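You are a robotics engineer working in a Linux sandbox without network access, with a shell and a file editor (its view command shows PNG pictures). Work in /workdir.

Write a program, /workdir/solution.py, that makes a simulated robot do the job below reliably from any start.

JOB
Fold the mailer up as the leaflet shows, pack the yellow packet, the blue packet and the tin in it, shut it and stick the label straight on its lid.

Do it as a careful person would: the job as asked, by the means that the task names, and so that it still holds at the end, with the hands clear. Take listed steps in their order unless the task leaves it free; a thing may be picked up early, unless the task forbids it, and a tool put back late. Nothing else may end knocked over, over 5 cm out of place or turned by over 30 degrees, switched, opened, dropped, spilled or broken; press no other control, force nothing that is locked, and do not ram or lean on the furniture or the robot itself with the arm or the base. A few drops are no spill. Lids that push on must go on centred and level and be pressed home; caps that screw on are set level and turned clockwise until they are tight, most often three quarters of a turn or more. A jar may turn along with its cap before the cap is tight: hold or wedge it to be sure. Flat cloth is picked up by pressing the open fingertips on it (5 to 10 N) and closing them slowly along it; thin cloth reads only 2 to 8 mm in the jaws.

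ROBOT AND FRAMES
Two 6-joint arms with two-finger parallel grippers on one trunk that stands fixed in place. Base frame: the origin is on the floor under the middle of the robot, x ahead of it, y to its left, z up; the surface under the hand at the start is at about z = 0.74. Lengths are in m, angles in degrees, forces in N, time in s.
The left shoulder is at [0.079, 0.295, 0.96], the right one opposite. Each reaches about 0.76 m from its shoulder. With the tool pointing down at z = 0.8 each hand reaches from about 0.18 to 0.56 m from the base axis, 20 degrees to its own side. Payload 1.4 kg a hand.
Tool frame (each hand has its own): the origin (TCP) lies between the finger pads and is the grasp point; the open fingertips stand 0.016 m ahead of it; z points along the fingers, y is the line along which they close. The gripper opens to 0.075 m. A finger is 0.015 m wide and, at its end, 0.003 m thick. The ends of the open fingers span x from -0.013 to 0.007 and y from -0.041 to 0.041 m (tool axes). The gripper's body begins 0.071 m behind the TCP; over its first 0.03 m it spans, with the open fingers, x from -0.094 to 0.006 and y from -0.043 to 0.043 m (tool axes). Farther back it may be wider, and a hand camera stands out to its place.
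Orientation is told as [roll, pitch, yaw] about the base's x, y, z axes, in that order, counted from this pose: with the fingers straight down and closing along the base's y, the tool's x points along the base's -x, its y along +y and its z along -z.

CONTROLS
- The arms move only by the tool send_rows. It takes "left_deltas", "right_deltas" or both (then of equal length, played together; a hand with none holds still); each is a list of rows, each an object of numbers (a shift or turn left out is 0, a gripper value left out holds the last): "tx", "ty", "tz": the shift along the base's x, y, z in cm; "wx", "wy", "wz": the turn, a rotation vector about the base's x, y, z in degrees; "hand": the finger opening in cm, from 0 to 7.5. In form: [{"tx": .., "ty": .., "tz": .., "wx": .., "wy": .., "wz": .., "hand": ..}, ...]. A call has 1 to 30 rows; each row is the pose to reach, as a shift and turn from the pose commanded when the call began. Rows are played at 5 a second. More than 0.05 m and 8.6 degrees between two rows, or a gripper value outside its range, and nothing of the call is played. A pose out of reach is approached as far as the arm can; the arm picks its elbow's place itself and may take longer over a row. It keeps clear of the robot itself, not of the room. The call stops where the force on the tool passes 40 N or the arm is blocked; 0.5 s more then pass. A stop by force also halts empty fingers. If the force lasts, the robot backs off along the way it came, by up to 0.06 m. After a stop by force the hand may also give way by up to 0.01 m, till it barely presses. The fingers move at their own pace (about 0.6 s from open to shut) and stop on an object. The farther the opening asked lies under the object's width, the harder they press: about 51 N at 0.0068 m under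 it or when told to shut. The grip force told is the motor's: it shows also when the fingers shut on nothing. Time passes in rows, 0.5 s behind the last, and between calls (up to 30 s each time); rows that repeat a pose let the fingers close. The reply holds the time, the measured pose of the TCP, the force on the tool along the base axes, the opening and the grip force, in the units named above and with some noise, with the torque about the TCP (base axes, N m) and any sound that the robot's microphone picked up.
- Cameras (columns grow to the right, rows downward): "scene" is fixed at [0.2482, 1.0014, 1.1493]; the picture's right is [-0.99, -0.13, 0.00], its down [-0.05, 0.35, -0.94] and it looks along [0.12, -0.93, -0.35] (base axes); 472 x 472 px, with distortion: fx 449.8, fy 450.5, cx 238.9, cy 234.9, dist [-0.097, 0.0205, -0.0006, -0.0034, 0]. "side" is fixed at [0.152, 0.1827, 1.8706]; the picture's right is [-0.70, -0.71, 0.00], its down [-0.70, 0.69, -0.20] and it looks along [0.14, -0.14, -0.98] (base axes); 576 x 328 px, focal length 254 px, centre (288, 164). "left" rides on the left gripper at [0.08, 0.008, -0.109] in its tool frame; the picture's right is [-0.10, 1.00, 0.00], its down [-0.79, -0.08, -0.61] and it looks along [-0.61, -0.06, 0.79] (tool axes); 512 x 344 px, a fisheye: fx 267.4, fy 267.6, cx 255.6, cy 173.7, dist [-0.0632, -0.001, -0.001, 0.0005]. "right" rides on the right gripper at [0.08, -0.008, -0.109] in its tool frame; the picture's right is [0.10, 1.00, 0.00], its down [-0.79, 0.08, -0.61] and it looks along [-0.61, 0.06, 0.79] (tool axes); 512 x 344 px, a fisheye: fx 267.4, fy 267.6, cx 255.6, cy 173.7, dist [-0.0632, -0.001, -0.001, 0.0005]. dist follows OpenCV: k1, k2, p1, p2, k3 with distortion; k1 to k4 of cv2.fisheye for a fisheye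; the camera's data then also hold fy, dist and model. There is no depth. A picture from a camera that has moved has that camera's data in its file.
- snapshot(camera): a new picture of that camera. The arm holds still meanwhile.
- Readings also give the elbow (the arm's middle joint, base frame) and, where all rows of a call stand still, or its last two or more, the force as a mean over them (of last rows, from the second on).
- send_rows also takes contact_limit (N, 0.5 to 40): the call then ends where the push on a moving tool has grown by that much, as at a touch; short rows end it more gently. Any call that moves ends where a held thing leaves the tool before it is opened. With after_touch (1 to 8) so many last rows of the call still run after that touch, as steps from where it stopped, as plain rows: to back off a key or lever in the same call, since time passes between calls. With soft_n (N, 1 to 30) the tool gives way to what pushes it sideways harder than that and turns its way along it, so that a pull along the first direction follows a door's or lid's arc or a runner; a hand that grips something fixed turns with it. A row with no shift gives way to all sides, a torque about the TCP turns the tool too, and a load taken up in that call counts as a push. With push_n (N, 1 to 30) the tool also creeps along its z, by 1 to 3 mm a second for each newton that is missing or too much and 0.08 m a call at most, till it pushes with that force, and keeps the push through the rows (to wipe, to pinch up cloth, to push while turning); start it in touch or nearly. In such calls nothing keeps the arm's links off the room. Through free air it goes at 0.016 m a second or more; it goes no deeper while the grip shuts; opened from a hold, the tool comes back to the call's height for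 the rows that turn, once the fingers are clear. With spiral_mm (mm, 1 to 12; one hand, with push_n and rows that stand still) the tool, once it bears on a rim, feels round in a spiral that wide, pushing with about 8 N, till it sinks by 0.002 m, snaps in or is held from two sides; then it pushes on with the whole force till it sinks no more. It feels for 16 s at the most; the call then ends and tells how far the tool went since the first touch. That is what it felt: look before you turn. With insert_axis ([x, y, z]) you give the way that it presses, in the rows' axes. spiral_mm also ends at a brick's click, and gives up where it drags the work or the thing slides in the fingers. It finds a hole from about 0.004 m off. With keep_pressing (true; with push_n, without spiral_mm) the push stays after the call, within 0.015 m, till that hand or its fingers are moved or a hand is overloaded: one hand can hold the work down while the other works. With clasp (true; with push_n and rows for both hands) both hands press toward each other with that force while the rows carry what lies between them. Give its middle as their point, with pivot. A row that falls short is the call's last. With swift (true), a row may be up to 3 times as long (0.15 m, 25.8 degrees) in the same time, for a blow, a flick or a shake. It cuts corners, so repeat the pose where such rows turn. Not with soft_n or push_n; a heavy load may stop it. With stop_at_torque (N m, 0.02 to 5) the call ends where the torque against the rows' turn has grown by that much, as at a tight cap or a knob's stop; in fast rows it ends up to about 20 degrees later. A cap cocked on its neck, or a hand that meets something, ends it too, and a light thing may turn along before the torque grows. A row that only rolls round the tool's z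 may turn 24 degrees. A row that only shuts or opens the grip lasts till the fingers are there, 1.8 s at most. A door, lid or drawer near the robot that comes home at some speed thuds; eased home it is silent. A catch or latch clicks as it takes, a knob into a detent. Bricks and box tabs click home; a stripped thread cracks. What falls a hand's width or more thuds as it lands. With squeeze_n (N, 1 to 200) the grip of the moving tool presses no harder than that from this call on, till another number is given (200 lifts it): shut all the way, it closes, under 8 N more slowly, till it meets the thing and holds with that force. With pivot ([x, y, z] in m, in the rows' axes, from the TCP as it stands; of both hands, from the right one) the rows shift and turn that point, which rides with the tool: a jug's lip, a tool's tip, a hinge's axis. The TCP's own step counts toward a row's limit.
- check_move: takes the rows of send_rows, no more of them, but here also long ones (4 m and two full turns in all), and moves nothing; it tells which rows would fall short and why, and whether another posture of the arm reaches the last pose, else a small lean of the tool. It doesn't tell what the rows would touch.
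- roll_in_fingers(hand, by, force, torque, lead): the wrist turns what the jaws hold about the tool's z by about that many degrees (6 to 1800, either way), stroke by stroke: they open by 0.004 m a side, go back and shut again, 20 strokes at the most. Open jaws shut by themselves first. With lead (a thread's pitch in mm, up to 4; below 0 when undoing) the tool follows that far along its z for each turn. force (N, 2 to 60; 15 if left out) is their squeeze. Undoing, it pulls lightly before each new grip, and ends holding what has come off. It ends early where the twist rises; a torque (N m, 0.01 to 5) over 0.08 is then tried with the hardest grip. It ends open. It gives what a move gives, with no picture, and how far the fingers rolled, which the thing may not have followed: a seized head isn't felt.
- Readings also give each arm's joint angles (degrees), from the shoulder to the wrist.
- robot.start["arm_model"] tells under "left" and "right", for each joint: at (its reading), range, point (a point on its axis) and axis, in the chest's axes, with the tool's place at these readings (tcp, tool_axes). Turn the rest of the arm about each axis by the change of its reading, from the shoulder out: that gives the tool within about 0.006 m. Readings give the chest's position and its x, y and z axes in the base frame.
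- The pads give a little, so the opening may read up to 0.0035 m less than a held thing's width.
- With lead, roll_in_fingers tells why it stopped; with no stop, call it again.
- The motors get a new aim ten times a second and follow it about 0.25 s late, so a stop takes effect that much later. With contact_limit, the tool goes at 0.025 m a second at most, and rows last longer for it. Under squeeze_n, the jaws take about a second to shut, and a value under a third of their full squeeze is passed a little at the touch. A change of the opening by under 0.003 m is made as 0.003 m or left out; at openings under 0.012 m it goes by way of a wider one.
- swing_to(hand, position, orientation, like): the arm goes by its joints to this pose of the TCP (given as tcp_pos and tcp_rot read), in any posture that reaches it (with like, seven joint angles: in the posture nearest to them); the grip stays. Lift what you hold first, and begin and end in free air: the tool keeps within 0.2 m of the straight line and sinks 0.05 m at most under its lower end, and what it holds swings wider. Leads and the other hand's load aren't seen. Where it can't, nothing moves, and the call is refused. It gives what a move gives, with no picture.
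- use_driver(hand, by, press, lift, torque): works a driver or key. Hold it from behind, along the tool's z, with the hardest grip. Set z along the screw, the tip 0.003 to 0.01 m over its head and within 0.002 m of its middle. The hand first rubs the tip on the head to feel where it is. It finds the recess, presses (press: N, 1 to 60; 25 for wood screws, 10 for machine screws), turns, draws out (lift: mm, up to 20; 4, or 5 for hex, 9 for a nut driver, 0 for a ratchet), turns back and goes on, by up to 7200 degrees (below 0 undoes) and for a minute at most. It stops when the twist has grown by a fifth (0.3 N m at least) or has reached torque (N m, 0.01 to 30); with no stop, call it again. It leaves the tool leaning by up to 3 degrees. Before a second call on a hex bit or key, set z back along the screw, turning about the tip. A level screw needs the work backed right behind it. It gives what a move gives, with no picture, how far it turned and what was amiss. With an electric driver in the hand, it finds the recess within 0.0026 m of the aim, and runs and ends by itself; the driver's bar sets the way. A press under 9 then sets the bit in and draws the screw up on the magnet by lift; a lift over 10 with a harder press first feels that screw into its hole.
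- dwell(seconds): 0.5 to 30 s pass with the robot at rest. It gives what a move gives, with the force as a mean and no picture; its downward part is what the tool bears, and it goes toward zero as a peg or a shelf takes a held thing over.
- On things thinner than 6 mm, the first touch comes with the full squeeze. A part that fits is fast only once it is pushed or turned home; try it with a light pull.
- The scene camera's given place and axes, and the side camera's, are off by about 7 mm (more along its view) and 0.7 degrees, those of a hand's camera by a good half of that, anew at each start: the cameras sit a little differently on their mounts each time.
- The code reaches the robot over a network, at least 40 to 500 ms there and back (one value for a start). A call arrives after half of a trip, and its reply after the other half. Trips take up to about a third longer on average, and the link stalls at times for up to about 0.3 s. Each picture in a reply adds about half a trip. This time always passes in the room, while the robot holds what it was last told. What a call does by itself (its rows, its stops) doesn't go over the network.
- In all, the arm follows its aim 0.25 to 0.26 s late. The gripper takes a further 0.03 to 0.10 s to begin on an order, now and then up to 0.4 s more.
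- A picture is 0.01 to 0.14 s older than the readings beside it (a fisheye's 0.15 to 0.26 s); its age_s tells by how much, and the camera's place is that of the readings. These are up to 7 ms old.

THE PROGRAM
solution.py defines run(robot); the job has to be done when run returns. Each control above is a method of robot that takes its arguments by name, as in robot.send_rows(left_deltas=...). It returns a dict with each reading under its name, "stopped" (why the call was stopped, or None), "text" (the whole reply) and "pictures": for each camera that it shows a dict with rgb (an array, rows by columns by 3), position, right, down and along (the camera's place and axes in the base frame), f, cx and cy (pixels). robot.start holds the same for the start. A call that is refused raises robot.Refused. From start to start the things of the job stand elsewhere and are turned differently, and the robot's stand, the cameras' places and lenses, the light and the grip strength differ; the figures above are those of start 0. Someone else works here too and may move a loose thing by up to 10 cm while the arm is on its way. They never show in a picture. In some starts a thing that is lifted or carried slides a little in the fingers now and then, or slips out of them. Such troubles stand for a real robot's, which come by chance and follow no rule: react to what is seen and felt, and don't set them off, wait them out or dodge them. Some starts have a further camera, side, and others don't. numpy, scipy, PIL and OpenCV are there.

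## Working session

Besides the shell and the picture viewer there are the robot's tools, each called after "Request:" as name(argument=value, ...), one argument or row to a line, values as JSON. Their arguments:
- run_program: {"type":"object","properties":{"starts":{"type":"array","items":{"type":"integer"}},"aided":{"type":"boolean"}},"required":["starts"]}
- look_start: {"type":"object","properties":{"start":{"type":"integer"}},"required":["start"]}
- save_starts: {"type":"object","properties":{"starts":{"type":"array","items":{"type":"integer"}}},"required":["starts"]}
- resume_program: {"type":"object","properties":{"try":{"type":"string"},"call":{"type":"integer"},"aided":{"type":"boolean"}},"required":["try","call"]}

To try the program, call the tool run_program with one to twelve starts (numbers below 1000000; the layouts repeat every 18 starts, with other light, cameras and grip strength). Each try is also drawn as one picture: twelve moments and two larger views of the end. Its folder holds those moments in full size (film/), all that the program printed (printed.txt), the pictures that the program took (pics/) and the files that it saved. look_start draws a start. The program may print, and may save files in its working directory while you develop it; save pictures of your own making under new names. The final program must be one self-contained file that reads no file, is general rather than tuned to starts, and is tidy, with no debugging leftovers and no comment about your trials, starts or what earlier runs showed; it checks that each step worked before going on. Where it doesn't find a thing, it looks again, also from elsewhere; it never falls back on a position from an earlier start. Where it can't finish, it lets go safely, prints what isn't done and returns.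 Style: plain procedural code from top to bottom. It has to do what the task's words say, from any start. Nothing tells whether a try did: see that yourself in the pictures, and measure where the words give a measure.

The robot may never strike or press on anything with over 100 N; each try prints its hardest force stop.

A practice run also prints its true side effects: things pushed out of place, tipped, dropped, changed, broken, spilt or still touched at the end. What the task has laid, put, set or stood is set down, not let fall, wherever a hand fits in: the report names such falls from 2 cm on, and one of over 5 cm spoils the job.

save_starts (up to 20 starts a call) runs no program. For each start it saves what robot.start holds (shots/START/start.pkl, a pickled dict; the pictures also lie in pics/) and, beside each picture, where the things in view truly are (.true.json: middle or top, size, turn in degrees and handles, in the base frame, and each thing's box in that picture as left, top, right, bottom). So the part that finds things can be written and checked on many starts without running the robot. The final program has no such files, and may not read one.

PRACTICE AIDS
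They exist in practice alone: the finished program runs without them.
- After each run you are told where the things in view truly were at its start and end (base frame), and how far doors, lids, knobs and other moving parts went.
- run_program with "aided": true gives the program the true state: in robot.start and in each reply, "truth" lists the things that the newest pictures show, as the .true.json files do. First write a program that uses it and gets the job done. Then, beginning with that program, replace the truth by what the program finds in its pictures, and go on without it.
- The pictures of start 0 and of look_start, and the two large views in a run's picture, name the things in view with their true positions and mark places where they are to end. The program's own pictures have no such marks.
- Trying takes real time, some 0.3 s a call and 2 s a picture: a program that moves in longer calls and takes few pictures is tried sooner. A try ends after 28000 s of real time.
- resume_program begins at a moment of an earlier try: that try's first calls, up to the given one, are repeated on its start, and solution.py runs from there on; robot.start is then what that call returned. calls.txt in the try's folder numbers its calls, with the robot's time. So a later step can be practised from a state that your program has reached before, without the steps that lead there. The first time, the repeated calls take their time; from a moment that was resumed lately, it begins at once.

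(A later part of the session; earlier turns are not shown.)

Request:
run_program(
  starts=[261,254,256,258,255,263,266,267,269,268,262,243],
  aided=true,
)

```text
start 261: the program ran to its end; ended at 1074 s after 653 calls; force stops 0; side effects: none; picture: runs/091_start261/film.png
truly, at the start (base frame, m): mailer middle [0.433, 0.127, 0.741], turned 149.0 degrees; packet middle [0.364, 0.468, 0.748], turned 77.0 degrees; mailer inside top [0.431, 0.124, 0.743], turned 149.0 degrees; packet middle [0.577, 0.328, 0.748], turned 157.0 degrees; tin middle [0.524, 0.553, 0.748], turned 32.0 degrees; label middle [0.372, -0.199, 0.815], turned -118.0 degrees; mailer right lid wing middle [0.25, 0.029, 0.741], turned to -0.0 degrees (shut 90.0, open 0.0); mailer lid middle [0.341, -0.027, 0.741], turned to -0.0 degrees (shut 90.0, open 0.0); mailer right back ear middle [0.292, 0.108, 0.741], turned to -0.0 degrees (shut 90.0, open 0.0); mailer tuck flap middle [0.297, -0.1, 0.741], turned to -0.0 degrees (shut 90.0, open 0.0); mailer back wall middle [0.386, 0.049, 0.741], turned to -0.0 degrees (shut 90.0, open 0.0); mailer right outer wall middle [0.324, 0.193, 0.741], turned to -0.0 degrees (shut 90.0, open 0.0); mailer left lid wing middle [0.432, -0.081, 0.741], turned to 0.0 degrees (shut 90.0, open 0.0); mailer right inner wall middle [0.256, 0.233, 0.741], turned to -0.0 degrees (shut 90.0, open 0.0); mailer right wall top middle [0.289, 0.213, 0.741], turned to -0.0 degrees (shut 90.0, open 0.0); mailer right front ear middle [0.383, 0.261, 0.741], turned to -0.0 degrees (shut 90.0, open 0.0)
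truly, at the end (base frame, m): mailer middle [0.414, 0.0, 0.741], turned -83.0 degrees; packet middle [0.411, -0.005, 0.751], turned -77.0 degrees; mailer inside top [0.418, 0.0, 0.743], turned -83.0 degrees; packet middle [0.41, -0.005, 0.767], turned 104.0 degrees; tin middle [0.409, -0.004, 0.783], turned -76.0 degrees; label middle [0.418, -0.017, 0.814], turned -84.0 degrees; label feeder middle [0.406, -0.217, 0.777], turned -118.0 degrees; mailer left wall top middle [0.404, 0.087, 0.815], turned to 89.8 degrees (shut 90.0, open 0.0); mailer left outer wall middle [0.403, 0.09, 0.778], turned to 89.6 degrees (shut 90.0, open 0.0); mailer left front ear middle [0.374, 0.083, 0.777], turned to 89.5 degrees (shut 90.0, open 0.0); mailer left inner wall middle [0.404, 0.083, 0.779], turned to 89.7 degrees (shut 90.0, open 0.0); mailer right wall top middle [0.425, -0.088, 0.815], turned to 89.1 degrees (shut 90.0, open 0.0); mailer left lid wing middle [0.407, 0.078, 0.785], turned to 90.9 degrees (shut 90.0, open 0.0); mailer left back ear middle [0.433, 0.09, 0.776], turned to 89.5 degrees (shut 90.0, open 0.0); mailer right front ear middle [0.395, -0.091, 0.777], turned to 89.5 degrees (shut 90.0, open 0.0); mailer right outer wall middle [0.425, -0.091, 0.778], turned to 89.6 degrees (shut 90.0, open 0.0)
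truly, parts that move: mailer right lid wing turns from 90 (shut) to 0 (open) degrees: -0 at the start, -0 to 164.8 on the way, 93.9 at the end; mailer lid turns from 90 (shut) to 0 (open) degrees: -0 at the start, -52.7 to 91.5 on the way, 91.5 at the end; mailer right back ear turns from 90 (shut) to 0 (open) degrees: -0 at the start, -8.2 to 162.6 on the way, 89.5 at the end; mailer tuck flap turns from 90 (shut) to 0 (open) degrees: -0 at the start, -0 to 137.8 on the way, 88.2 at the end; mailer back wall turns from 90 (shut) to 0 (open) degrees: -0 at the start, -0.1 to 140.2 on the way, 91 at the end; mailer right outer wall turns from 90 (shut) to 0 (open) degrees: -0 at the start, -0.1 to 90.4 on the way, 89.6 at the end; mailer left lid wing turns from 90 (shut) to 0 (open) degrees: 0 at the start, -1.7 to 159.2 on the way, 90.9 at the end; mailer right inner wall turns from 90 (shut) to 0 (open) degrees: -0 at the start, -0 to 107.9 on the way, 90.3 at the end
['The mailer is folded, packed, shut and labelled.'] t 1073.5

start 254: the program ran to its end; ended at 1037 s after 621 calls; force stops 0; side effects: none; picture: runs/091_start254/film.png
truly, at the start (base frame, m): mailer middle [0.485, -0.043, 0.741], turned 144.0 degrees; packet middle [0.451, 0.376, 0.748], turned -130.0 degrees; mailer inside top [0.483, -0.046, 0.743], turned 144.0 degrees; packet middle [0.408, 0.208, 0.748], turned 30.0 degrees; tin middle [0.603, 0.389, 0.748], turned 175.0 degrees; label middle [0.405, -0.336, 0.815], turned -126.0 degrees; mailer right lid wing middle [0.294, -0.127, 0.741], turned to 0.0 degrees (shut 90.0, open 0.0); mailer right back ear middle [0.342, -0.051, 0.741], turned to 0.0 degrees (shut 90.0, open 0.0); mailer lid middle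 [0.381, -0.189, 0.741], turned to -0.0 degrees (shut 90.0, open 0.0); mailer right inner wall middle [0.317, 0.077, 0.741], turned to 0.0 degrees (shut 90.0, open 0.0); mailer back wall middle [0.432, -0.117, 0.741], turned to -0.0 degrees (shut 90.0, open 0.0); mailer right wall top middle [0.349, 0.054, 0.741], turned to 0.0 degrees (shut 90.0, open 0.0); mailer right front ear middle [0.446, 0.094, 0.741], turned to -0.0 degrees (shut 90.0, open 0.0); mailer right outer wall middle [0.381, 0.031, 0.741], turned to -0.0 degrees (shut 90.0, open 0.0); mailer tuck flap middle [0.331, -0.258, 0.741], turned to -0.0 degrees (shut 90.0, open 0.0); mailer left lid wing middle [0.468, -0.251, 0.741], turned to 0.0 degrees (shut 90.0, open 0.0)
truly, at the end (base frame, m): mailer middle [0.453, -0.052, 0.741], turned -71.0 degrees; packet middle [0.448, -0.05, 0.751], turned 112.0 degrees; mailer inside top [0.457, -0.051, 0.743], turned -71.0 degrees; packet middle [0.447, -0.045, 0.767], turned -68.0 degrees; tin middle [0.443, -0.048, 0.783], turned 112.0 degrees; label middle [0.456, -0.065, 0.814], turned -71.0 degrees; label feeder middle [0.436, -0.358, 0.777], turned -126.0 degrees; mailer right front ear middle [0.452, -0.145, 0.777], turned to 89.5 degrees (shut 90.0, open 0.0); mailer right wall top middle [0.481, -0.135, 0.815], turned to 89.7 degrees (shut 90.0, open 0.0); mailer right outer wall middle [0.482, -0.138, 0.778], turned to 89.6 degrees (shut 90.0, open 0.0); mailer right inner wall middle [0.48, -0.131, 0.779], turned to 89.7 degrees (shut 90.0, open 0.0); mailer right lid wing middle [0.48, -0.124, 0.785], turned to 95.0 degrees (shut 90.0, open 0.0); mailer right back ear middle [0.509, -0.126, 0.776], turned to 89.5 degrees (shut 90.0, open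 0.0); mailer front wall middle [0.402, -0.07, 0.778], turned to 89.3 degrees (shut 90.0, open 0.0); mailer tuck flap middle [0.404, -0.069, 0.777], turned to 88.2 degrees (shut 90.0, open 0.0); mailer lid middle [0.453, -0.052, 0.812], turned to 91.5 degrees (shut 90.0, open 0.0)
truly, parts that move: mailer right lid wing turns from 90 (shut) to 0 (open) degrees: 0 at the start, 0 to 166.7 on the way, 95 at the end; mailer right back ear turns from 90 (shut) to 0 (open) degrees: 0 at the start, -8.1 to 160.1 on the way, 89.5 at the end; mailer lid turns from 90 (shut) to 0 (open) degrees: -0 at the start, -50.4 to 91.5 on the way, 91.5 at the end; mailer right inner wall turns from 90 (shut) to 0 (open) degrees: 0 at the start, 0 to 108.3 on the way, 89.7 at the end; mailer back wall turns from 90 (shut) to 0 (open) degrees: -0 at the start, -0 to 140.2 on the way, 91 at the end; mailer right wall top turns from 90 (shut) to 0 (open) degrees: 0 at the start, 0 to 90.9 on the way, 89.7 at the end; mailer right front ear turns from 90 (shut) to 0 (open) degrees: -0 at the start, -8.2 to 164.3 on the way, 89.5 at the end; mailer right outer wall turns from 90 (shut) to 0 (open) degrees: -0 at the start, -0.2 to 90.3 on the way, 89.6 at the end
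['The mailer is folded, packed, shut and labelled.'] t 1036.8

start 256: the program ran to its end; ended at 1181 s after 643 calls; force stops 0; side effects: none; picture: runs/091_start256/film.png
truly, at the start (base frame, m): mailer middle [0.357, -0.086, 0.741], turned -80.0 degrees; packet middle [0.362, 0.326, 0.748], turned -72.0 degrees; mailer inside top [0.361, -0.085, 0.743], turned -80.0 degrees; packet middle [0.589, 0.208, 0.748], turned -60.0 degrees; tin middle [0.663, 0.328, 0.748], turned -164.0 degrees; label middle [0.453, -0.413, 0.815], turned -76.0 degrees; mailer front wall middle [0.268, -0.101, 0.741], turned to -0.0 degrees (shut 90.0, open 0.0); mailer left inner wall middle [0.321, 0.118, 0.741], turned to 0.0 degrees (shut 90.0, open 0.0); mailer back wall middle [0.447, -0.07, 0.741], turned to -0.0 degrees (shut 90.0, open 0.0); mailer left front ear middle [0.25, 0.009, 0.741], turned to -0.0 degrees (shut 90.0, open 0.0); mailer left outer wall middle [0.335, 0.04, 0.741], turned to -0.0 degrees (shut 90.0, open 0.0); mailer right front ear middle [0.289, -0.211, 0.741], turned to -0.0 degrees (shut 90.0, open 0.0); mailer right outer wall middle [0.379, -0.211, 0.741], turned to -0.0 degrees (shut 90.0, open 0.0); mailer left wall top middle [0.328, 0.079, 0.741], turned to 0.0 degrees (shut 90.0, open 0.0); mailer left back ear middle [0.426, 0.04, 0.741], turned to 0.0 degrees (shut 90.0, open 0.0); mailer right back ear middle [0.464, -0.18, 0.741], turned to 0.0 degrees (shut 90.0, open 0.0)
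truly, at the end (base frame, m): mailer middle [0.491, -0.036, 0.741], turned -63.0 degrees; packet middle [0.489, -0.039, 0.751], turned -63.0 degrees; mailer inside top [0.495, -0.034, 0.743], turned -63.0 degrees; packet middle [0.486, -0.037, 0.767], turned -62.0 degrees; tin middle [0.487, -0.036, 0.783], turned 117.0 degrees; label middle [0.499, -0.046, 0.814], turned -63.0 degrees; label feeder middle [0.49, -0.404, 0.777], turned -75.0 degrees; mailer right front ear middle [0.503, -0.128, 0.777], turned to 89.5 degrees (shut 90.0, open 0.0); mailer right wall top middle [0.53, -0.114, 0.815], turned to 89.7 degrees (shut 90.0, open 0.0); mailer right outer wall middle [0.532, -0.117, 0.778], turned to 89.6 degrees (shut 90.0, open 0.0); mailer right inner wall middle [0.529, -0.111, 0.779], turned to 89.7 degrees (shut 90.0, open 0.0); mailer right lid wing middle [0.527, -0.103, 0.785], turned to 97.2 degrees (shut 90.0, open 0.0); mailer front wall middle [0.442, -0.06, 0.778], turned to 89.3 degrees (shut 90.0, open 0.0); mailer tuck flap middle [0.445, -0.059, 0.777], turned to 88.1 degrees (shut 90.0, open 0.0); mailer left wall top middle [0.452, 0.042, 0.815], turned to 88.0 degrees (shut 90.0, open 0.0)
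truly, parts that move: mailer front wall turns from 90 (shut) to 0 (open) degrees: -0 at the start, -0 to 141 on the way, 89.3 at the end; mailer left inner wall turns from 90 (shut) to 0 (open) degrees: 0 at the start, 0 to 108.8 on the way, 91.4 at the end; mailer back wall turns from 90 (shut) to 0 (open) degrees: -0 at the start, -0.1 to 141.1 on the way, 91 at the end; mailer left front ear turns from 90 (shut) to 0 (open) degrees: -0 at the start, -10.9 to 166.3 on the way, 89.5 at the end; mailer left outer wall turns from 90 (shut) to 0 (open) degrees: -0 at the start, -0.2 to 90.4 on the way, 89.6 at the end; mailer right front ear turns from 90 (shut) to 0 (open) degrees: -0 at the start, -10.9 to 165.8 on the way, 89.5 at the end; mailer right outer wall turns from 90 (shut) to 0 (open) degrees: -0 at the start, -0.2 to 90.5 on the way, 89.6 at the end; mailer left wall top turns from 90 (shut) to 0 (open) degrees: 0 at the start, 0 to 98.2 on the way, 88 at the end
['The mailer is folded, packed, shut and labelled.'] t 1179.9

start 258: the program ran to its end; ended at 1036 s after 597 calls; force stops 0; side effects: none; picture: runs/091_start258/film.png
truly, at the start (base frame, m): mailer middle [0.408, -0.07, 0.741], turned -80.0 degrees; packet middle [0.383, 0.315, 0.748], turned 112.0 degrees; mailer inside top [0.412, -0.07, 0.743], turned -80.0 degrees; packet middle [0.492, 0.282, 0.748], turned -97.0 degrees; tin middle [0.547, 0.143, 0.748], turned -142.0 degrees; label middle [0.513, -0.341, 0.815], turned -91.0 degrees; mailer front wall middle [0.319, -0.086, 0.741], turned to -0.0 degrees (shut 90.0, open 0.0); mailer right front ear middle [0.339, -0.195, 0.741], turned to -0.0 degrees (shut 90.0, open 0.0); mailer left front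 ear middle [0.301, 0.024, 0.741], turned to -0.0 degrees (shut 90.0, open 0.0); mailer right outer wall middle [0.43, -0.196, 0.741], turned to -0.0 degrees (shut 90.0, open 0.0); mailer left outer wall middle [0.386, 0.055, 0.741], turned to -0.0 degrees (shut 90.0, open 0.0); mailer left inner wall middle [0.373, 0.133, 0.741], turned to 0.0 degrees (shut 90.0, open 0.0); mailer right wall top middle [0.437, -0.235, 0.741], turned to 0.0 degrees (shut 90.0, open 0.0); mailer back wall middle [0.498, -0.055, 0.741], turned to -0.0 degrees (shut 90.0, open 0.0); mailer left wall top middle [0.38, 0.095, 0.741], turned to 0.0 degrees (shut 90.0, open 0.0); mailer right back ear middle [0.515, -0.165, 0.741], turned to 0.0 degrees (shut 90.0, open 0.0)
truly, at the end (base frame, m): mailer middle [0.471, -0.052, 0.741], turned -63.0 degrees; packet middle [0.466, -0.055, 0.751], turned 119.0 degrees; mailer inside top [0.475, -0.05, 0.743], turned -63.0 degrees; packet middle [0.468, -0.055, 0.767], turned 119.0 degrees; tin middle [0.467, -0.051, 0.783], turned 118.0 degrees; label middle [0.483, -0.064, 0.814], turned -63.0 degrees; label feeder middle [0.551, -0.342, 0.777], turned -91.0 degrees; mailer right wall top middle [0.512, -0.13, 0.815], turned to 89.4 degrees (shut 90.0, open 0.0); mailer right outer wall middle [0.513, -0.133, 0.778], turned to 89.6 degrees (shut 90.0, open 0.0); mailer right inner wall middle [0.51, -0.127, 0.779], turned to 90.1 degrees (shut 90.0, open 0.0); mailer right lid wing middle [0.508, -0.118, 0.785], turned to 98.2 degrees (shut 90.0, open 0.0); mailer front wall middle [0.423, -0.077, 0.778], turned to 89.3 degrees (shut 90.0, open 0.0); mailer tuck flap middle [0.426, -0.076, 0.777], turned to 88.2 degrees (shut 90.0, open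 0.0); mailer right back ear middle [0.538, -0.117, 0.776], turned to 89.5 degrees (shut 90.0, open 0.0); mailer lid middle [0.471, -0.052, 0.812], turned to 91.5 degrees (shut 90.0, open 0.0); mailer left wall top middle [0.431, 0.026, 0.815], turned to 88.6 degrees (shut 90.0, open 0.0)
truly, parts that move: mailer front wall turns from 90 (shut) to 0 (open) degrees: -0 at the start, -0 to 140.9 on the way, 89.3 at the end; mailer right front ear turns from 90 (shut) to 0 (open) degrees: -0 at the start, -10.8 to 165.9 on the way, 89.5 at the end; mailer left front ear turns from 90 (shut) to 0 (open) degrees: -0 at the start, -10.8 to 166.1 on the way, 89.5 at the end; mailer right outer wall turns from 90 (shut) to 0 (open) degrees: -0 at the start, -0.1 to 90.4 on the way, 89.6 at the end; mailer left outer wall turns from 90 (shut) to 0 (open) degrees: -0 at the start, -0.1 to 90.4 on the way, 89.6 at the end; mailer left inner wall turns from 90 (shut) to 0 (open) degrees: 0 at the start, 0 to 111.7 on the way, 90.8 at the end; mailer right wall top turns from 90 (shut) to 0 (open) degrees: 0 at the start, 0 to 91.6 on the way, 89.4 at the end; mailer back wall turns from 90 (shut) to 0 (open) degrees: -0 at the start, -0 to 141.2 on the way, 91 at the end
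['The mailer is folded, packed, shut and labelled.'] t 1035.3

start 255: the program ran to its end; ended at 1190 s after 626 calls; force stops 0; side effects: none; picture: runs/091_start255/film.png
truly, at the start (base frame, m): mailer middle [0.441, -0.024, 0.741], turned -92.0 degrees; packet middle [0.436, 0.342, 0.748], turned -122.0 degrees; mailer inside top [0.445, -0.024, 0.743], turned -92.0 degrees; packet middle [0.651, 0.35, 0.748], turned 132.0 degrees; tin middle [0.702, 0.217, 0.748], turned -32.0 degrees; label middle [0.467, -0.389, 0.815], turned -78.0 degrees; mailer right front ear middle [0.347, -0.132, 0.741], turned to -0.0 degrees (shut 90.0, open 0.0); mailer left inner wall middle [0.448, 0.182, 0.741], turned to 0.0 degrees (shut 90.0, open 0.0); mailer left front ear middle [0.356, 0.091, 0.741], turned to -0.0 degrees (shut 90.0, open 0.0); mailer left wall top middle [0.447, 0.143, 0.741], turned to 0.0 degrees (shut 90.0, open 0.0); mailer front wall middle [0.351, -0.021, 0.741], turned to -0.0 degrees (shut 90.0, open 0.0); mailer left outer wall middle [0.446, 0.103, 0.741], turned to -0.0 degrees (shut 90.0, open 0.0); mailer right outer wall middle [0.436, -0.152, 0.741], turned to -0.0 degrees (shut 90.0, open 0.0); mailer right wall top middle [0.434, -0.191, 0.741], turned to 0.0 degrees (shut 90.0, open 0.0); mailer right inner wall middle [0.433, -0.231, 0.741], turned to 0.0 degrees (shut 90.0, open 0.0); mailer left back ear middle [0.534, 0.084, 0.741], turned to 0.0 degrees (shut 90.0, open 0.0)
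truly, at the end (base frame, m): mailer middle [0.477, -0.073, 0.741], turned -66.0 degrees; packet middle [0.477, -0.072, 0.751], turned 115.0 degrees; packet middle [0.476, -0.073, 0.767], turned 115.0 degrees; tin middle [0.476, -0.075, 0.783], turned -65.0 degrees; label middle [0.485, -0.086, 0.814], turned -65.0 degrees; label feeder middle [0.504, -0.382, 0.777], turned -78.0 degrees; mailer right front ear middle [0.485, -0.165, 0.777], turned to 89.5 degrees (shut 90.0, open 0.0); mailer right wall top middle [0.513, -0.153, 0.814], turned to 91.1 degrees (shut 90.0, open 0.0); mailer right outer wall middle [0.514, -0.156, 0.778], turned to 89.6 degrees (shut 90.0, open 0.0); mailer right inner wall middle [0.511, -0.149, 0.778], turned to 88.3 degrees (shut 90.0, open 0.0); mailer right lid wing middle [0.51, -0.142, 0.785], turned to 95.6 degrees (shut 90.0, open 0.0); mailer front wall middle [0.427, -0.095, 0.778], turned to 89.3 degrees (shut 90.0, open 0.0); mailer tuck flap middle [0.43, -0.094, 0.777], turned to 88.2 degrees (shut 90.0, open 0.0); mailer right back ear middle [0.539, -0.141, 0.776], turned to 89.5 degrees (shut 90.0, open 0.0); mailer lid middle [0.477, -0.072, 0.812], turned to 91.5 degrees (shut 90.0, open 0.0); mailer left wall top middle [0.441, 0.008, 0.815], turned to 89.0 degrees (shut 90.0, open 0.0)
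truly, parts that move: mailer right front ear turns from 90 (shut) to 0 (open) degrees: -0 at the start, -14.3 to 166.3 on the way, 89.5 at the end; mailer left inner wall turns from 90 (shut) to 0 (open) degrees: 0 at the start, 0 to 102.4 on the way, 90.4 at the end; mailer left front ear turns from 90 (shut) to 0 (open) degrees: -0 at the start, -14.3 to 162.5 on the way, 89.5 at the end; mailer left wall top turns from 90 (shut) to 0 (open) degrees: 0 at the start, 0 to 98.9 on the way, 89 at the end; mailer front wall turns from 90 (shut) to 0 (open) degrees: -0 at the start, -0 to 142.1 on the way, 89.3 at the end; mailer left outer wall turns from 90 (shut) to 0 (open) degrees: -0 at the start, -0.4 to 90.4 on the way, 89.6 at the end; mailer right outer wall turns from 90 (shut) to 0 (open) degrees: -0 at the start, -0.2 to 90.5 on the way, 89.6 at the end; mailer right wall top turns from 90 (shut) to 0 (open) degrees: 0 at the start, 0 to 93.8 on the way, 91.1 at the end
['The mailer is folded, packed, shut and labelled.'] t 1188.4

start 263: the program ran to its end; ended at 1156 s after 649 calls; force stops 0; side effects: none; picture: runs/091_start263/film.png
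truly, at the start (base frame, m): mailer middle [0.533, -0.013, 0.741], turned 61.0 degrees; packet middle [0.494, 0.351, 0.748], turned 68.0 degrees; mailer inside top [0.53, -0.011, 0.743], turned 61.0 degrees; packet middle [0.715, 0.333, 0.748], turned 73.0 degrees; tin middle [0.676, 0.488, 0.748], turned 86.0 degrees; label middle [0.467, -0.322, 0.815], turned -115.0 degrees; mailer tuck flap middle [0.302, 0.116, 0.741], turned to -0.0 degrees (shut 90.0, open 0.0); mailer right lid wing middle [0.429, 0.167, 0.741], turned to 0.0 degrees (shut 90.0, open 0.0); label feeder middle [0.502, -0.338, 0.777], turned -115.0 degrees; mailer lid middle [0.377, 0.075, 0.741], turned to -0.0 degrees (shut 90.0, open 0.0); mailer right back ear middle [0.51, 0.128, 0.741], turned to 0.0 degrees (shut 90.0, open 0.0); mailer back wall middle [0.454, 0.031, 0.741], turned to -0.0 degrees (shut 90.0, open 0.0); mailer left lid wing middle [0.325, -0.019, 0.741], turned to 0.0 degrees (shut 90.0, open 0.0); mailer left inner wall middle [0.433, -0.193, 0.741], turned to 0.0 degrees (shut 90.0, open 0.0); mailer left wall top middle [0.452, -0.159, 0.741], turned to 0.0 degrees (shut 90.0, open 0.0); mailer right outer wall middle [0.595, 0.099, 0.741], turned to -0.0 degrees (shut 90.0, open 0.0)
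truly, at the end (base frame, m): mailer middle [0.437, -0.066, 0.741], turned -83.0 degrees; packet middle [0.433, -0.066, 0.751], turned -85.0 degrees; mailer inside top [0.441, -0.065, 0.743], turned -83.0 degrees; packet middle [0.43, -0.068, 0.767], turned -84.0 degrees; tin middle [0.43, -0.065, 0.783], turned -84.0 degrees; label middle [0.441, -0.076, 0.814], turned -84.0 degrees; label feeder middle [0.502, -0.338, 0.777], turned -115.0 degrees; mailer right wall top middle [0.448, -0.153, 0.815], turned to 89.7 degrees (shut 90.0, open 0.0); mailer right front ear middle [0.418, -0.156, 0.777], turned to 89.5 degrees (shut 90.0, open 0.0); mailer right outer wall middle [0.448, -0.156, 0.778], turned to 89.6 degrees (shut 90.0, open 0.0); mailer right inner wall middle [0.447, -0.149, 0.779], turned to 89.7 degrees (shut 90.0, open 0.0); mailer right back ear middle [0.477, -0.149, 0.776], turned to 89.5 degrees (shut 90.0, open 0.0); mailer front wall middle [0.383, -0.072, 0.778], turned to 89.3 degrees (shut 90.0, open 0.0); mailer tuck flap middle [0.386, -0.072, 0.777], turned to 88.2 degrees (shut 90.0, open 0.0); mailer lid middle [0.438, -0.066, 0.812], turned to 91.5 degrees (shut 90.0, open 0.0); mailer left wall top middle [0.427, 0.021, 0.815], turned to 88.7 degrees (shut 90.0, open 0.0)
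truly, parts that move: mailer tuck flap turns from 90 (shut) to 0 (open) degrees: -0 at the start, -0 to 138.2 on the way, 88.2 at the end; mailer right lid wing turns from 90 (shut) to 0 (open) degrees: 0 at the start, 0 to 169.8 on the way, 97 at the end; mailer lid turns from 90 (shut) to 0 (open) degrees: -0 at the start, -50.3 to 91.5 on the way, 91.5 at the end; mailer right back ear turns from 90 (shut) to 0 (open) degrees: 0 at the start, -9.5 to 163.9 on the way, 89.5 at the end; mailer back wall turns from 90 (shut) to 0 (open) degrees: -0 at the start, -0.1 to 140.8 on the way, 91 at the end; mailer left lid wing turns from 90 (shut) to 0 (open) degrees: 0 at the start, -0.9 to 160.5 on the way, 91.8 at the end; mailer left inner wall turns from 90 (shut) to 0 (open) degrees: 0 at the start, 0 to 105.4 on the way, 90.6 at the end; mailer left wall top turns from 90 (shut) to 0 (open) degrees: 0 at the start, 0 to 98.8 on the way, 88.7 at the end
['The mailer is folded, packed, shut and labelled.'] t 1155.4

start 266: the program ran to its end; ended at 1046 s after 602 calls; force stops 0; side effects: none; picture: runs/091_start266/film.png
truly, at the start (base frame, m): mailer middle [0.451, -0.053, 0.741], turned -71.0 degrees; packet middle [0.453, 0.265, 0.748], turned -93.0 degrees; mailer inside top [0.455, -0.052, 0.743], turned -71.0 degrees; packet middle [0.615, 0.383, 0.748], turned 1.0 degrees; tin middle [0.639, 0.274, 0.748], turned -78.0 degrees; label middle [0.442, -0.359, 0.815], turned -119.0 degrees; label feeder middle [0.476, -0.378, 0.777], turned -119.0 degrees; mailer right front ear middle [0.402, -0.187, 0.741], turned to -0.0 degrees (shut 90.0, open 0.0); mailer right inner wall middle [0.517, -0.249, 0.741], turned to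 0.0 degrees (shut 90.0, open 0.0); mailer right wall top middle [0.505, -0.212, 0.741], turned to 0.0 degrees (shut 90.0, open 0.0); mailer right outer wall middle [0.492, -0.174, 0.741], turned to -0.0 degrees (shut 90.0, open 0.0); mailer front wall middle [0.366, -0.082, 0.741], turned to -0.0 degrees (shut 90.0, open 0.0)
truly, at the end (base frame, m): mailer middle [0.465, -0.058, 0.741], turned -73.0 degrees; packet middle [0.453, -0.062, 0.751], turned 107.0 degrees; mailer inside top [0.469, -0.057, 0.743], turned -73.0 degrees; packet middle [0.461, -0.056, 0.767], turned -72.0 degrees; tin middle [0.455, -0.057, 0.783], turned -73.0 degrees; label middle [0.471, -0.07, 0.814], turned -74.0 degrees; label feeder middle [0.476, -0.378, 0.777], turned -119.0 degrees; mailer right front ear middle [0.461, -0.151, 0.777], turned to 89.5 degrees (shut 90.0, open 0.0); mailer right wall top middle [0.49, -0.142, 0.815], turned to 88.9 degrees (shut 90.0, open 0.0); mailer right outer wall middle [0.491, -0.145, 0.778], turned to 89.6 degrees (shut 90.0, open 0.0); mailer right inner wall middle [0.489, -0.138, 0.779], turned to 90.5 degrees (shut 90.0, open 0.0); mailer right lid wing middle [0.489, -0.131, 0.785], turned to 96.8 degrees (shut 90.0, open 0.0); mailer right back ear middle [0.518, -0.134, 0.776], turned to 89.5 degrees (shut 90.0, open 0.0); mailer front wall middle [0.413, -0.074, 0.778], turned to 89.3 degrees (shut 90.0, open 0.0); mailer tuck flap middle [0.416, -0.073, 0.777], turned to 88.2 degrees (shut 90.0, open 0.0); mailer lid middle [0.465, -0.058, 0.812], turned to 91.5 degrees (shut 90.0, open 0.0)
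truly, parts that move: mailer right front ear turns from 90 (shut) to 0 (open) degrees: -0 at the start, -10 to 165.5 on the way, 89.5 at the end; mailer right inner wall turns from 90 (shut) to 0 (open) degrees: 0 at the start, 0 to 110.3 on the way, 90.5 at the end; mailer right wall top turns from 90 (shut) to 0 (open) degrees: 0 at the start, 0 to 90.9 on the way, 88.9 at the end; mailer right outer wall turns from 90 (shut) to 0 (open) degrees: -0 at the start, -0.2 to 90.4 on the way, 89.6 at the end; mailer front wall turns from 90 (shut) to 0 (open) degrees: -0 at the start, -0.1 to 141 on the way, 89.3 at the end; mailer left inner wall turns from 90 (shut) to 0 (open) degrees: 0 at the start, 0 to 110.7 on the way, 91.7 at the end; mailer left wall top turns from 90 (shut) to 0 (open) degrees: 0 at the start, 0 to 99 on the way, 87.7 at the end; mailer left outer wall turns from 90 (shut) to 0 (open) degrees: -0 at the start, -0.6 to 90.4 on the way, 89.6 at the end
['The mailer is folded, packed, shut and labelled.'] t 1045.1

start 267: the program ran to its end; ended at 1109 s after 635 calls; force stops 0; side effects: rm label is still touched; picture: runs/091_start267/film.png
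truly, at the start (base frame, m): mailer middle [0.491, 0.023, 0.741], turned -130.0 degrees; packet middle [0.343, 0.178, 0.748], turned 168.0 degrees; mailer inside top [0.494, 0.021, 0.743], turned -130.0 degrees; packet middle [0.421, 0.365, 0.748], turned 127.0 degrees; tin middle [0.603, 0.302, 0.748], turned 9.0 degrees; label middle [0.566, -0.299, 0.815], turned -123.0 degrees; mailer right wall top middle [0.384, -0.105, 0.741], turned to 0.0 degrees (shut 90.0, open 0.0); mailer right inner wall middle [0.359, -0.136, 0.741], turned to 0.0 degrees (shut 90.0, open 0.0); mailer right front ear middle [0.351, -0.005, 0.741], turned to -0.0 degrees (shut 90.0, open 0.0); mailer right outer wall middle [0.41, -0.075, 0.741], turned to -0.0 degrees (shut 90.0, open 0.0); mailer right back ear middle [0.488, -0.12, 0.741], turned to 0.0 degrees (shut 90.0, open 0.0); mailer front wall middle [0.422, 0.081, 0.741], turned to 0.0 degrees (shut 90.0, open 0.0); mailer left front ear middle [0.494, 0.166, 0.741], turned to -0.0 degrees (shut 90.0, open 0.0); mailer back wall middle [0.561, -0.035, 0.741], turned to -0.0 degrees (shut 90.0, open 0.0); mailer right lid wing middle [0.56, -0.173, 0.741], turned to 0.0 degrees (shut 90.0, open 0.0); mailer lid middle [0.629, -0.092, 0.741], turned to -0.0 degrees (shut 90.0, open 0.0)
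truly, at the end (base frame, m): mailer middle [0.328, -0.076, 0.741], turned -83.0 degrees; packet middle [0.316, -0.078, 0.751], turned 97.0 degrees; mailer inside top [0.332, -0.076, 0.743], turned -83.0 degrees; packet middle [0.321, -0.053, 0.767], turned 97.0 degrees; tin middle [0.327, -0.105, 0.788], turned -83.0 degrees; label middle [0.293, -0.382, 1.013], turned 162.0 degrees; mailer right lid wing middle [0.336, -0.156, 0.835], turned to 88.9 degrees (shut 90.0, open 0.0); mailer right wall top middle [0.339, -0.163, 0.815], turned to 87.4 degrees (shut 90.0, open 0.0); mailer right front ear middle [0.309, -0.167, 0.777], turned to 89.5 degrees (shut 90.0, open 0.0); mailer right outer wall middle [0.339, -0.166, 0.778], turned to 89.6 degrees (shut 90.0, open 0.0); mailer right inner wall middle [0.338, -0.159, 0.779], turned to 92.1 degrees (shut 90.0, open 0.0); mailer tuck flap middle [0.281, -0.082, 0.878], turned to 73.8 degrees (shut 90.0, open 0.0); mailer right back ear middle [0.368, -0.159, 0.776], turned to 89.5 degrees (shut 90.0, open 0.0); mailer lid middle [0.345, -0.074, 0.854], turned to 40.9 degrees (shut 90.0, open 0.0); label feeder middle [0.598, -0.319, 0.777], turned -123.0 degrees; mailer front wall middle [0.274, -0.083, 0.778], turned to 89.4 degrees (shut 90.0, open 0.0)
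truly, parts that move: mailer right wall top turns from 90 (shut) to 0 (open) degrees: 0 at the start, 0 to 90.6 on the way, 87.4 at the end; mailer right inner wall turns from 90 (shut) to 0 (open) degrees: 0 at the start, 0 to 111.5 on the way, 92.1 at the end; mailer right front ear turns from 90 (shut) to 0 (open) degrees: -0 at the start, -8.5 to 166.4 on the way, 89.5 at the end; mailer right outer wall turns from 90 (shut) to 0 (open) degrees: -0 at the start, -0.2 to 90.4 on the way, 89.6 at the end; mailer right back ear turns from 90 (shut) to 0 (open) degrees: 0 at the start, -7.7 to 161.9 on the way, 89.5 at the end; mailer front wall turns from 90 (shut) to 0 (open) degrees: 0 at the start, 0 to 140.3 on the way, 89.4 at the end; mailer left front ear turns from 90 (shut) to 0 (open) degrees: -0 at the start, -8.5 to 166.5 on the way, 89.5 at the end; mailer back wall turns from 90 (shut) to 0 (open) degrees: -0 at the start, -0 to 140 on the way, 91 at the end
['Stopped because the label does not lie straight on the lid. Not done: the label.'] t 1109.4

start 269: the program ran to its end; ended at 1099 s after 576 calls; force stops 0; side effects: none; picture: runs/091_start269/film.png
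truly, at the start (base frame, m): mailer middle [0.535, 0.04, 0.741], turned 66.0 degrees; packet middle [0.366, 0.504, 0.748], turned 88.0 degrees; mailer inside top [0.531, 0.042, 0.743], turned 66.0 degrees; packet middle [0.497, 0.53, 0.748], turned 57.0 degrees; tin middle [0.667, 0.393, 0.748], turned 80.0 degrees; label middle [0.531, -0.322, 0.815], turned -107.0 degrees; mailer left lid wing middle [0.328, 0.016, 0.741], turned to 0.0 degrees (shut 90.0, open 0.0); mailer right lid wing middle [0.415, 0.21, 0.741], turned to 0.0 degrees (shut 90.0, open 0.0); mailer tuck flap middle [0.293, 0.148, 0.741], turned to -0.0 degrees (shut 90.0, open 0.0); mailer left back ear middle [0.408, -0.025, 0.741], turned to 0.0 degrees (shut 90.0, open 0.0); mailer lid middle [0.371, 0.114, 0.741], turned to -0.0 degrees (shut 90.0, open 0.0); mailer right back ear middle [0.499, 0.178, 0.741], turned to 0.0 degrees (shut 90.0, open 0.0); mailer left wall top middle [0.466, -0.113, 0.741], turned to 0.0 degrees (shut 90.0, open 0.0); mailer left inner wall middle [0.45, -0.148, 0.741], turned to 0.0 degrees (shut 90.0, open 0.0); mailer back wall middle [0.452, 0.077, 0.741], turned to -0.0 degrees (shut 90.0, open 0.0); mailer left outer wall middle [0.483, -0.076, 0.741], turned to -0.0 degrees (shut 90.0, open 0.0)
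truly, at the end (base frame, m): mailer middle [0.458, -0.052, 0.741], turned -65.0 degrees; packet middle [0.45, -0.055, 0.751], turned -65.0 degrees; packet middle [0.45, -0.057, 0.767], turned -64.0 degrees; tin middle [0.45, -0.056, 0.783], turned -64.0 degrees; label middle [0.462, -0.063, 0.814], turned -64.0 degrees; label feeder middle [0.568, -0.333, 0.777], turned -107.0 degrees; mailer right front ear middle [0.467, -0.145, 0.777], turned to 89.5 degrees (shut 90.0, open 0.0); mailer right wall top middle [0.495, -0.132, 0.815], turned to 88.9 degrees (shut 90.0, open 0.0); mailer right outer wall middle [0.496, -0.135, 0.778], turned to 89.6 degrees (shut 90.0, open 0.0); mailer right inner wall middle [0.493, -0.128, 0.779], turned to 90.6 degrees (shut 90.0, open 0.0); mailer right lid wing middle [0.492, -0.121, 0.785], turned to 95.2 degrees (shut 90.0, open 0.0); mailer front wall middle [0.408, -0.076, 0.778], turned to 89.3 degrees (shut 90.0, open 0.0); mailer tuck flap middle [0.411, -0.074, 0.777], turned to 88.2 degrees (shut 90.0, open 0.0); mailer right back ear middle [0.521, -0.119, 0.776], turned to 89.5 degrees (shut 90.0, open 0.0); mailer left wall top middle [0.42, 0.027, 0.815], turned to 85.3 degrees (shut 90.0, open 0.0); mailer lid middle [0.458, -0.052, 0.812], turned to 91.5 degrees (shut 90.0, open 0.0)
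truly, parts that move: mailer left lid wing turns from 90 (shut) to 0 (open) degrees: 0 at the start, -1.1 to 161.9 on the way, 92.9 at the end; mailer right lid wing turns from 90 (shut) to 0 (open) degrees: 0 at the start, 0 to 165.9 on the way, 95.2 at the end; mailer tuck flap turns from 90 (shut) to 0 (open) degrees: -0 at the start, -0 to 136.5 on the way, 88.2 at the end; mailer left back ear turns from 90 (shut) to 0 (open) degrees: 0 at the start, -7.1 to 161.8 on the way, 89.5 at the end; mailer lid turns from 90 (shut) to 0 (open) degrees: -0 at the start, -47.4 to 91.5 on the way, 91.5 at the end; mailer right back ear turns from 90 (shut) to 0 (open) degrees: 0 at the start, -7.1 to 162 on the way, 89.5 at the end; mailer left wall top turns from 90 (shut) to 0 (open) degrees: 0 at the start, 0 to 99.4 on the way, 85.3 at the end; mailer left inner wall turns from 90 (shut) to 0 (open) degrees: 0 at the start, 0 to 111.4 on the way, 94.1 at the end
['The mailer is folded, packed, shut and labelled.'] t 1097.9

start 268: the program ran to its end; ended at 1141 s after 596 calls; force stops 0; side effects: none; picture: runs/091_start268/film.png
truly, at the start (base frame, m): mailer middle [0.341, 0.116, 0.741], turned -55.0 degrees; packet middle [0.309, 0.427, 0.748], turned 106.0 degrees; mailer inside top [0.345, 0.118, 0.743], turned -55.0 degrees; packet middle [0.395, 0.484, 0.748], turned -99.0 degrees; tin middle [0.527, 0.416, 0.748], turned 35.0 degrees; label middle [0.425, -0.234, 0.815], turned -127.0 degrees; mailer right front ear middle [0.331, -0.026, 0.741], turned to -0.0 degrees (shut 90.0, open 0.0); mailer front wall middle [0.267, 0.065, 0.741], turned to -0.0 degrees (shut 90.0, open 0.0); mailer right outer wall middle [0.414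, 0.011, 0.741], turned to -0.0 degrees (shut 90.0, open 0.0); mailer right wall top middle [0.436, -0.022, 0.741], turned to 0.0 degrees (shut 90.0, open 0.0); mailer left inner wall middle [0.224, 0.286, 0.741], turned to 0.0 degrees (shut 90.0, open 0.0); mailer left front ear middle [0.205, 0.157, 0.741], turned to -0.0 degrees (shut 90.0, open 0.0); mailer right inner wall middle [0.459, -0.054, 0.741], turned to 0.0 degrees (shut 90.0, open 0.0); mailer left wall top middle [0.246, 0.254, 0.741], turned to 0.0 degrees (shut 90.0, open 0.0); mailer left back ear middle [0.351, 0.258, 0.741], turned to 0.0 degrees (shut 90.0, open 0.0); mailer left outer wall middle [0.269, 0.221, 0.741], turned to -0.0 degrees (shut 90.0, open 0.0)
truly, at the end (base frame, m): mailer middle [0.434, -0.03, 0.741], turned -81.0 degrees; mailer inside top [0.438, -0.03, 0.743], turned -81.0 degrees; packet middle [0.426, -0.029, 0.767], turned 101.0 degrees; tin middle [0.424, -0.026, 0.783], turned -80.0 degrees; label middle [0.439, -0.041, 0.814], turned -81.0 degrees; label feeder middle [0.456, -0.257, 0.777], turned -127.0 degrees; mailer right wall top middle [0.447, -0.117, 0.815], turned to 89.4 degrees (shut 90.0, open 0.0); mailer right front ear middle [0.417, -0.121, 0.777], turned to 89.5 degrees (shut 90.0, open 0.0); mailer right outer wall middle [0.448, -0.12, 0.778], turned to 89.6 degrees (shut 90.0, open 0.0); mailer right inner wall middle [0.447, -0.113, 0.779], turned to 90.0 degrees (shut 90.0, open 0.0); mailer right lid wing middle [0.447, -0.105, 0.785], turned to 97.5 degrees (shut 90.0, open 0.0); mailer right back ear middle [0.476, -0.112, 0.776], turned to 89.5 degrees (shut 90.0, open 0.0); mailer front wall middle [0.38, -0.039, 0.778], turned to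 89.3 degrees (shut 90.0, open 0.0); mailer tuck flap middle [0.383, -0.038, 0.777], turned to 88.2 degrees (shut 90.0, open 0.0); mailer lid middle [0.434, -0.03, 0.812], turned to 91.5 degrees (shut 90.0, open 0.0); mailer left wall top middle [0.42, 0.056, 0.815], turned to 88.2 degrees (shut 90.0, open 0.0)
truly, parts that move: mailer right front ear turns from 90 (shut) to 0 (open) degrees: -0 at the start, -12.6 to 165.6 on the way, 89.5 at the end; mailer front wall turns from 90 (shut) to 0 (open) degrees: -0 at the start, -0 to 141.7 on the way, 89.3 at the end; mailer right outer wall turns from 90 (shut) to 0 (open) degrees: -0 at the start, -0.2 to 90.4 on the way, 89.6 at the end; mailer right wall top turns from 90 (shut) to 0 (open) degrees: 0 at the start, 0 to 95.7 on the way, 89.4 at the end; mailer left inner wall turns from 90 (shut) to 0 (open) degrees: 0 at the start, 0 to 111.8 on the way, 91.2 at the end; mailer left front ear turns from 90 (shut) to 0 (open) degrees: -0 at the start, -12.6 to 167.3 on the way, 89.5 at the end; mailer right inner wall turns from 90 (shut) to 0 (open) degrees: 0 at the start, 0 to 110.7 on the way, 90 at the end; mailer left wall top turns from 90 (shut) to 0 (open) degrees: 0 at the start, 0 to 99.3 on the way, 88.2 at the end
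['The mailer is folded, packed, shut and labelled.'] t 1139.9

start 262: the program ran to its end; ended at 1079 s after 601 calls; force stops 0; side effects: none; picture: runs/091_start262/film.png
truly, at the start (base frame, m): mailer middle [0.318, 0.043, 0.741], turned -89.0 degrees; packet middle [0.545, 0.334, 0.748], turned -162.0 degrees; mailer inside top [0.322, 0.043, 0.743], turned -89.0 degrees; packet middle [0.43, 0.455, 0.748], turned -149.0 degrees; tin middle [0.568, 0.236, 0.748], turned 177.0 degrees; label middle [0.268, -0.288, 0.815], turned -102.0 degrees; mailer front wall middle [0.228, 0.041, 0.741], turned to -0.0 degrees (shut 90.0, open 0.0); mailer right front ear middle [0.23, -0.07, 0.741], turned to -0.0 degrees (shut 90.0, open 0.0); mailer right outer wall middle [0.32, -0.085, 0.741], turned to -0.0 degrees (shut 90.0, open 0.0); mailer right wall top middle [0.32, -0.125, 0.741], turned to 0.0 degrees (shut 90.0, open 0.0); mailer right back ear middle [0.409, -0.067, 0.741], turned to 0.0 degrees (shut 90.0, open 0.0); mailer back wall middle [0.408, 0.044, 0.741], turned to -0.0 degrees (shut 90.0, open 0.0); mailer right inner wall middle [0.321, -0.164, 0.741], turned to 0.0 degrees (shut 90.0, open 0.0); mailer left front ear middle [0.227, 0.153, 0.741], turned to -0.0 degrees (shut 90.0, open 0.0); mailer left outer wall middle [0.316, 0.17, 0.741], turned to -0.0 degrees (shut 90.0, open 0.0); mailer left back ear middle [0.405, 0.156, 0.741], turned to 0.0 degrees (shut 90.0, open 0.0)
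truly, at the end (base frame, m): mailer middle [0.42, -0.075, 0.741], turned -85.0 degrees; packet middle [0.418, -0.071, 0.751], turned 95.0 degrees; packet middle [0.415, -0.076, 0.767], turned 95.0 degrees; tin middle [0.413, -0.074, 0.783], turned 96.0 degrees; label middle [0.422, -0.09, 0.814], turned -85.0 degrees; label feeder middle [0.305, -0.296, 0.777], turned -102.0 degrees; mailer right wall top middle [0.428, -0.162, 0.815], turned to 90.0 degrees (shut 90.0, open 0.0); mailer right front ear middle [0.398, -0.165, 0.777], turned to 89.5 degrees (shut 90.0, open 0.0); mailer right outer wall middle [0.429, -0.166, 0.778], turned to 89.6 degrees (shut 90.0, open 0.0); mailer right inner wall middle [0.428, -0.159, 0.779], turned to 89.4 degrees (shut 90.0, open 0.0); mailer front wall middle [0.366, -0.08, 0.778], turned to 89.3 degrees (shut 90.0, open 0.0); mailer tuck flap middle [0.369, -0.08, 0.777], turned to 88.2 degrees (shut 90.0, open 0.0); mailer lid middle [0.421, -0.075, 0.812], turned to 91.5 degrees (shut 90.0, open 0.0)
truly, parts that move: mailer front wall turns from 90 (shut) to 0 (open) degrees: -0 at the start, -0 to 142.4 on the way, 89.3 at the end; mailer right front ear turns from 90 (shut) to 0 (open) degrees: -0 at the start, -14.3 to 165.9 on the way, 89.5 at the end; mailer right outer wall turns from 90 (shut) to 0 (open) degrees: -0 at the start, -0.2 to 90.4 on the way, 89.6 at the end; mailer right wall top turns from 90 (shut) to 0 (open) degrees: 0 at the start, 0 to 97.7 on the way, 90 at the end; mailer right back ear turns from 90 (shut) to 0 (open) degrees: 0 at the start, -9.3 to 162.1 on the way, 89.5 at the end; mailer back wall turns from 90 (shut) to 0 (open) degrees: -0 at the start, -0 to 140.7 on the way,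 91 at the end; mailer right inner wall turns from 90 (shut) to 0 (open) degrees: 0 at the start, 0 to 112.2 on the way, 89.4 at the end; mailer left front ear turns from 90 (shut) to 0 (open) degrees: -0 at the start, -14.3 to 166.5 on the way, 89.5 at the end
['The mailer is folded, packed, shut and labelled.'] t 1078.3

start 243: the program ran to its end; ended at 1024 s after 632 calls; force stops 0; side effects: none; picture: runs/091_start243/film.png
truly, at the start (base frame, m): mailer middle [0.433, 0.127, 0.741], turned 149.0 degrees; packet middle [0.364, 0.468, 0.748], turned 77.0 degrees; mailer inside top [0.431, 0.124, 0.743], turned 149.0 degrees; packet middle [0.577, 0.328, 0.748], turned 157.0 degrees; tin middle [0.524, 0.553, 0.748], turned 32.0 degrees; label middle [0.372, -0.199, 0.815], turned -118.0 degrees; mailer right lid wing middle [0.25, 0.029, 0.741], turned to -0.0 degrees (shut 90.0, open 0.0); mailer right inner wall middle [0.256, 0.233, 0.741], turned to -0.0 degrees (shut 90.0, open 0.0); mailer right wall top middle [0.289, 0.213, 0.741], turned to -0.0 degrees (shut 90.0, open 0.0); mailer lid middle [0.341, -0.027, 0.741], turned to -0.0 degrees (shut 90.0, open 0.0); mailer right back ear middle [0.292, 0.108, 0.741], turned to -0.0 degrees (shut 90.0, open 0.0); mailer right outer wall middle [0.324, 0.193, 0.741], turned to -0.0 degrees (shut 90.0, open 0.0); mailer right front ear middle [0.383, 0.261, 0.741], turned to -0.0 degrees (shut 90.0, open 0.0); mailer back wall middle [0.386, 0.049, 0.741], turned to -0.0 degrees (shut 90.0, open 0.0); mailer tuck flap middle [0.297, -0.1, 0.741], turned to -0.0 degrees (shut 90.0, open 0.0); mailer left lid wing middle [0.432, -0.081, 0.741], turned to 0.0 degrees (shut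 90.0, open 0.0)
truly, at the end (base frame, m): mailer middle [0.42, -0.001, 0.741], turned -83.0 degrees; packet middle [0.417, 0.003, 0.751], turned -83.0 degrees; packet middle [0.414, 0.003, 0.767], turned 97.0 degrees; tin middle [0.415, 0.002, 0.783], turned -83.0 degrees; label middle [0.422, -0.017, 0.814], turned -83.0 degrees; label feeder middle [0.406, -0.217, 0.777], turned -118.0 degrees; mailer left wall top middle [0.409, 0.086, 0.815], turned to 88.7 degrees (shut 90.0, open 0.0); mailer left front ear middle [0.379, 0.082, 0.777], turned to 89.5 degrees (shut 90.0, open 0.0); mailer left outer wall middle [0.409, 0.089, 0.778], turned to 89.6 degrees (shut 90.0, open 0.0); mailer left inner wall middle [0.409, 0.082, 0.779], turned to 90.7 degrees (shut 90.0, open 0.0); mailer right wall top middle [0.431, -0.088, 0.815], turned to 88.6 degrees (shut 90.0, open 0.0); mailer left lid wing middle [0.412, 0.076, 0.785], turned to 93.2 degrees (shut 90.0, open 0.0); mailer left back ear middle [0.438, 0.089, 0.776], turned to 89.5 degrees (shut 90.0, open 0.0); mailer right outer wall middle [0.431, -0.092, 0.778], turned to 89.6 degrees (shut 90.0, open 0.0); mailer right inner wall middle [0.43, -0.085, 0.779], turned to 90.8 degrees (shut 90.0, open 0.0); mailer right lid wing middle [0.432, -0.078, 0.785], turned to 94.0 degrees (shut 90.0, open 0.0)
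truly, parts that move: mailer right lid wing turns from 90 (shut) to 0 (open) degrees: -0 at the start, -0 to 164.9 on the way, 94 at the end; mailer right inner wall turns from 90 (shut) to 0 (open) degrees: -0 at the start, -0 to 112.1 on the way, 90.8 at the end; mailer right wall top turns from 90 (shut) to 0 (open) degrees: -0 at the start, -0 to 91.5 on the way, 88.6 at the end; mailer lid turns from 90 (shut) to 0 (open) degrees: -0 at the start, -50.9 to 91.5 on the way, 91.5 at the end; mailer right back ear turns from 90 (shut) to 0 (open) degrees: -0 at the start, -8.1 to 160.4 on the way, 89.5 at the end; mailer right outer wall turns from 90 (shut) to 0 (open) degrees: -0 at the start, -0.2 to 90.3 on the way, 89.6 at the end; mailer right front ear turns from 90 (shut) to 0 (open) degrees: -0 at the start, -8.9 to 166.3 on the way, 89.5 at the end; mailer back wall turns from 90 (shut) to 0 (open) degrees: -0 at the start, -0 to 140.2 on the way, 91 at the end
['The mailer is folded, packed, shut and labelled.'] t 1024.0
```

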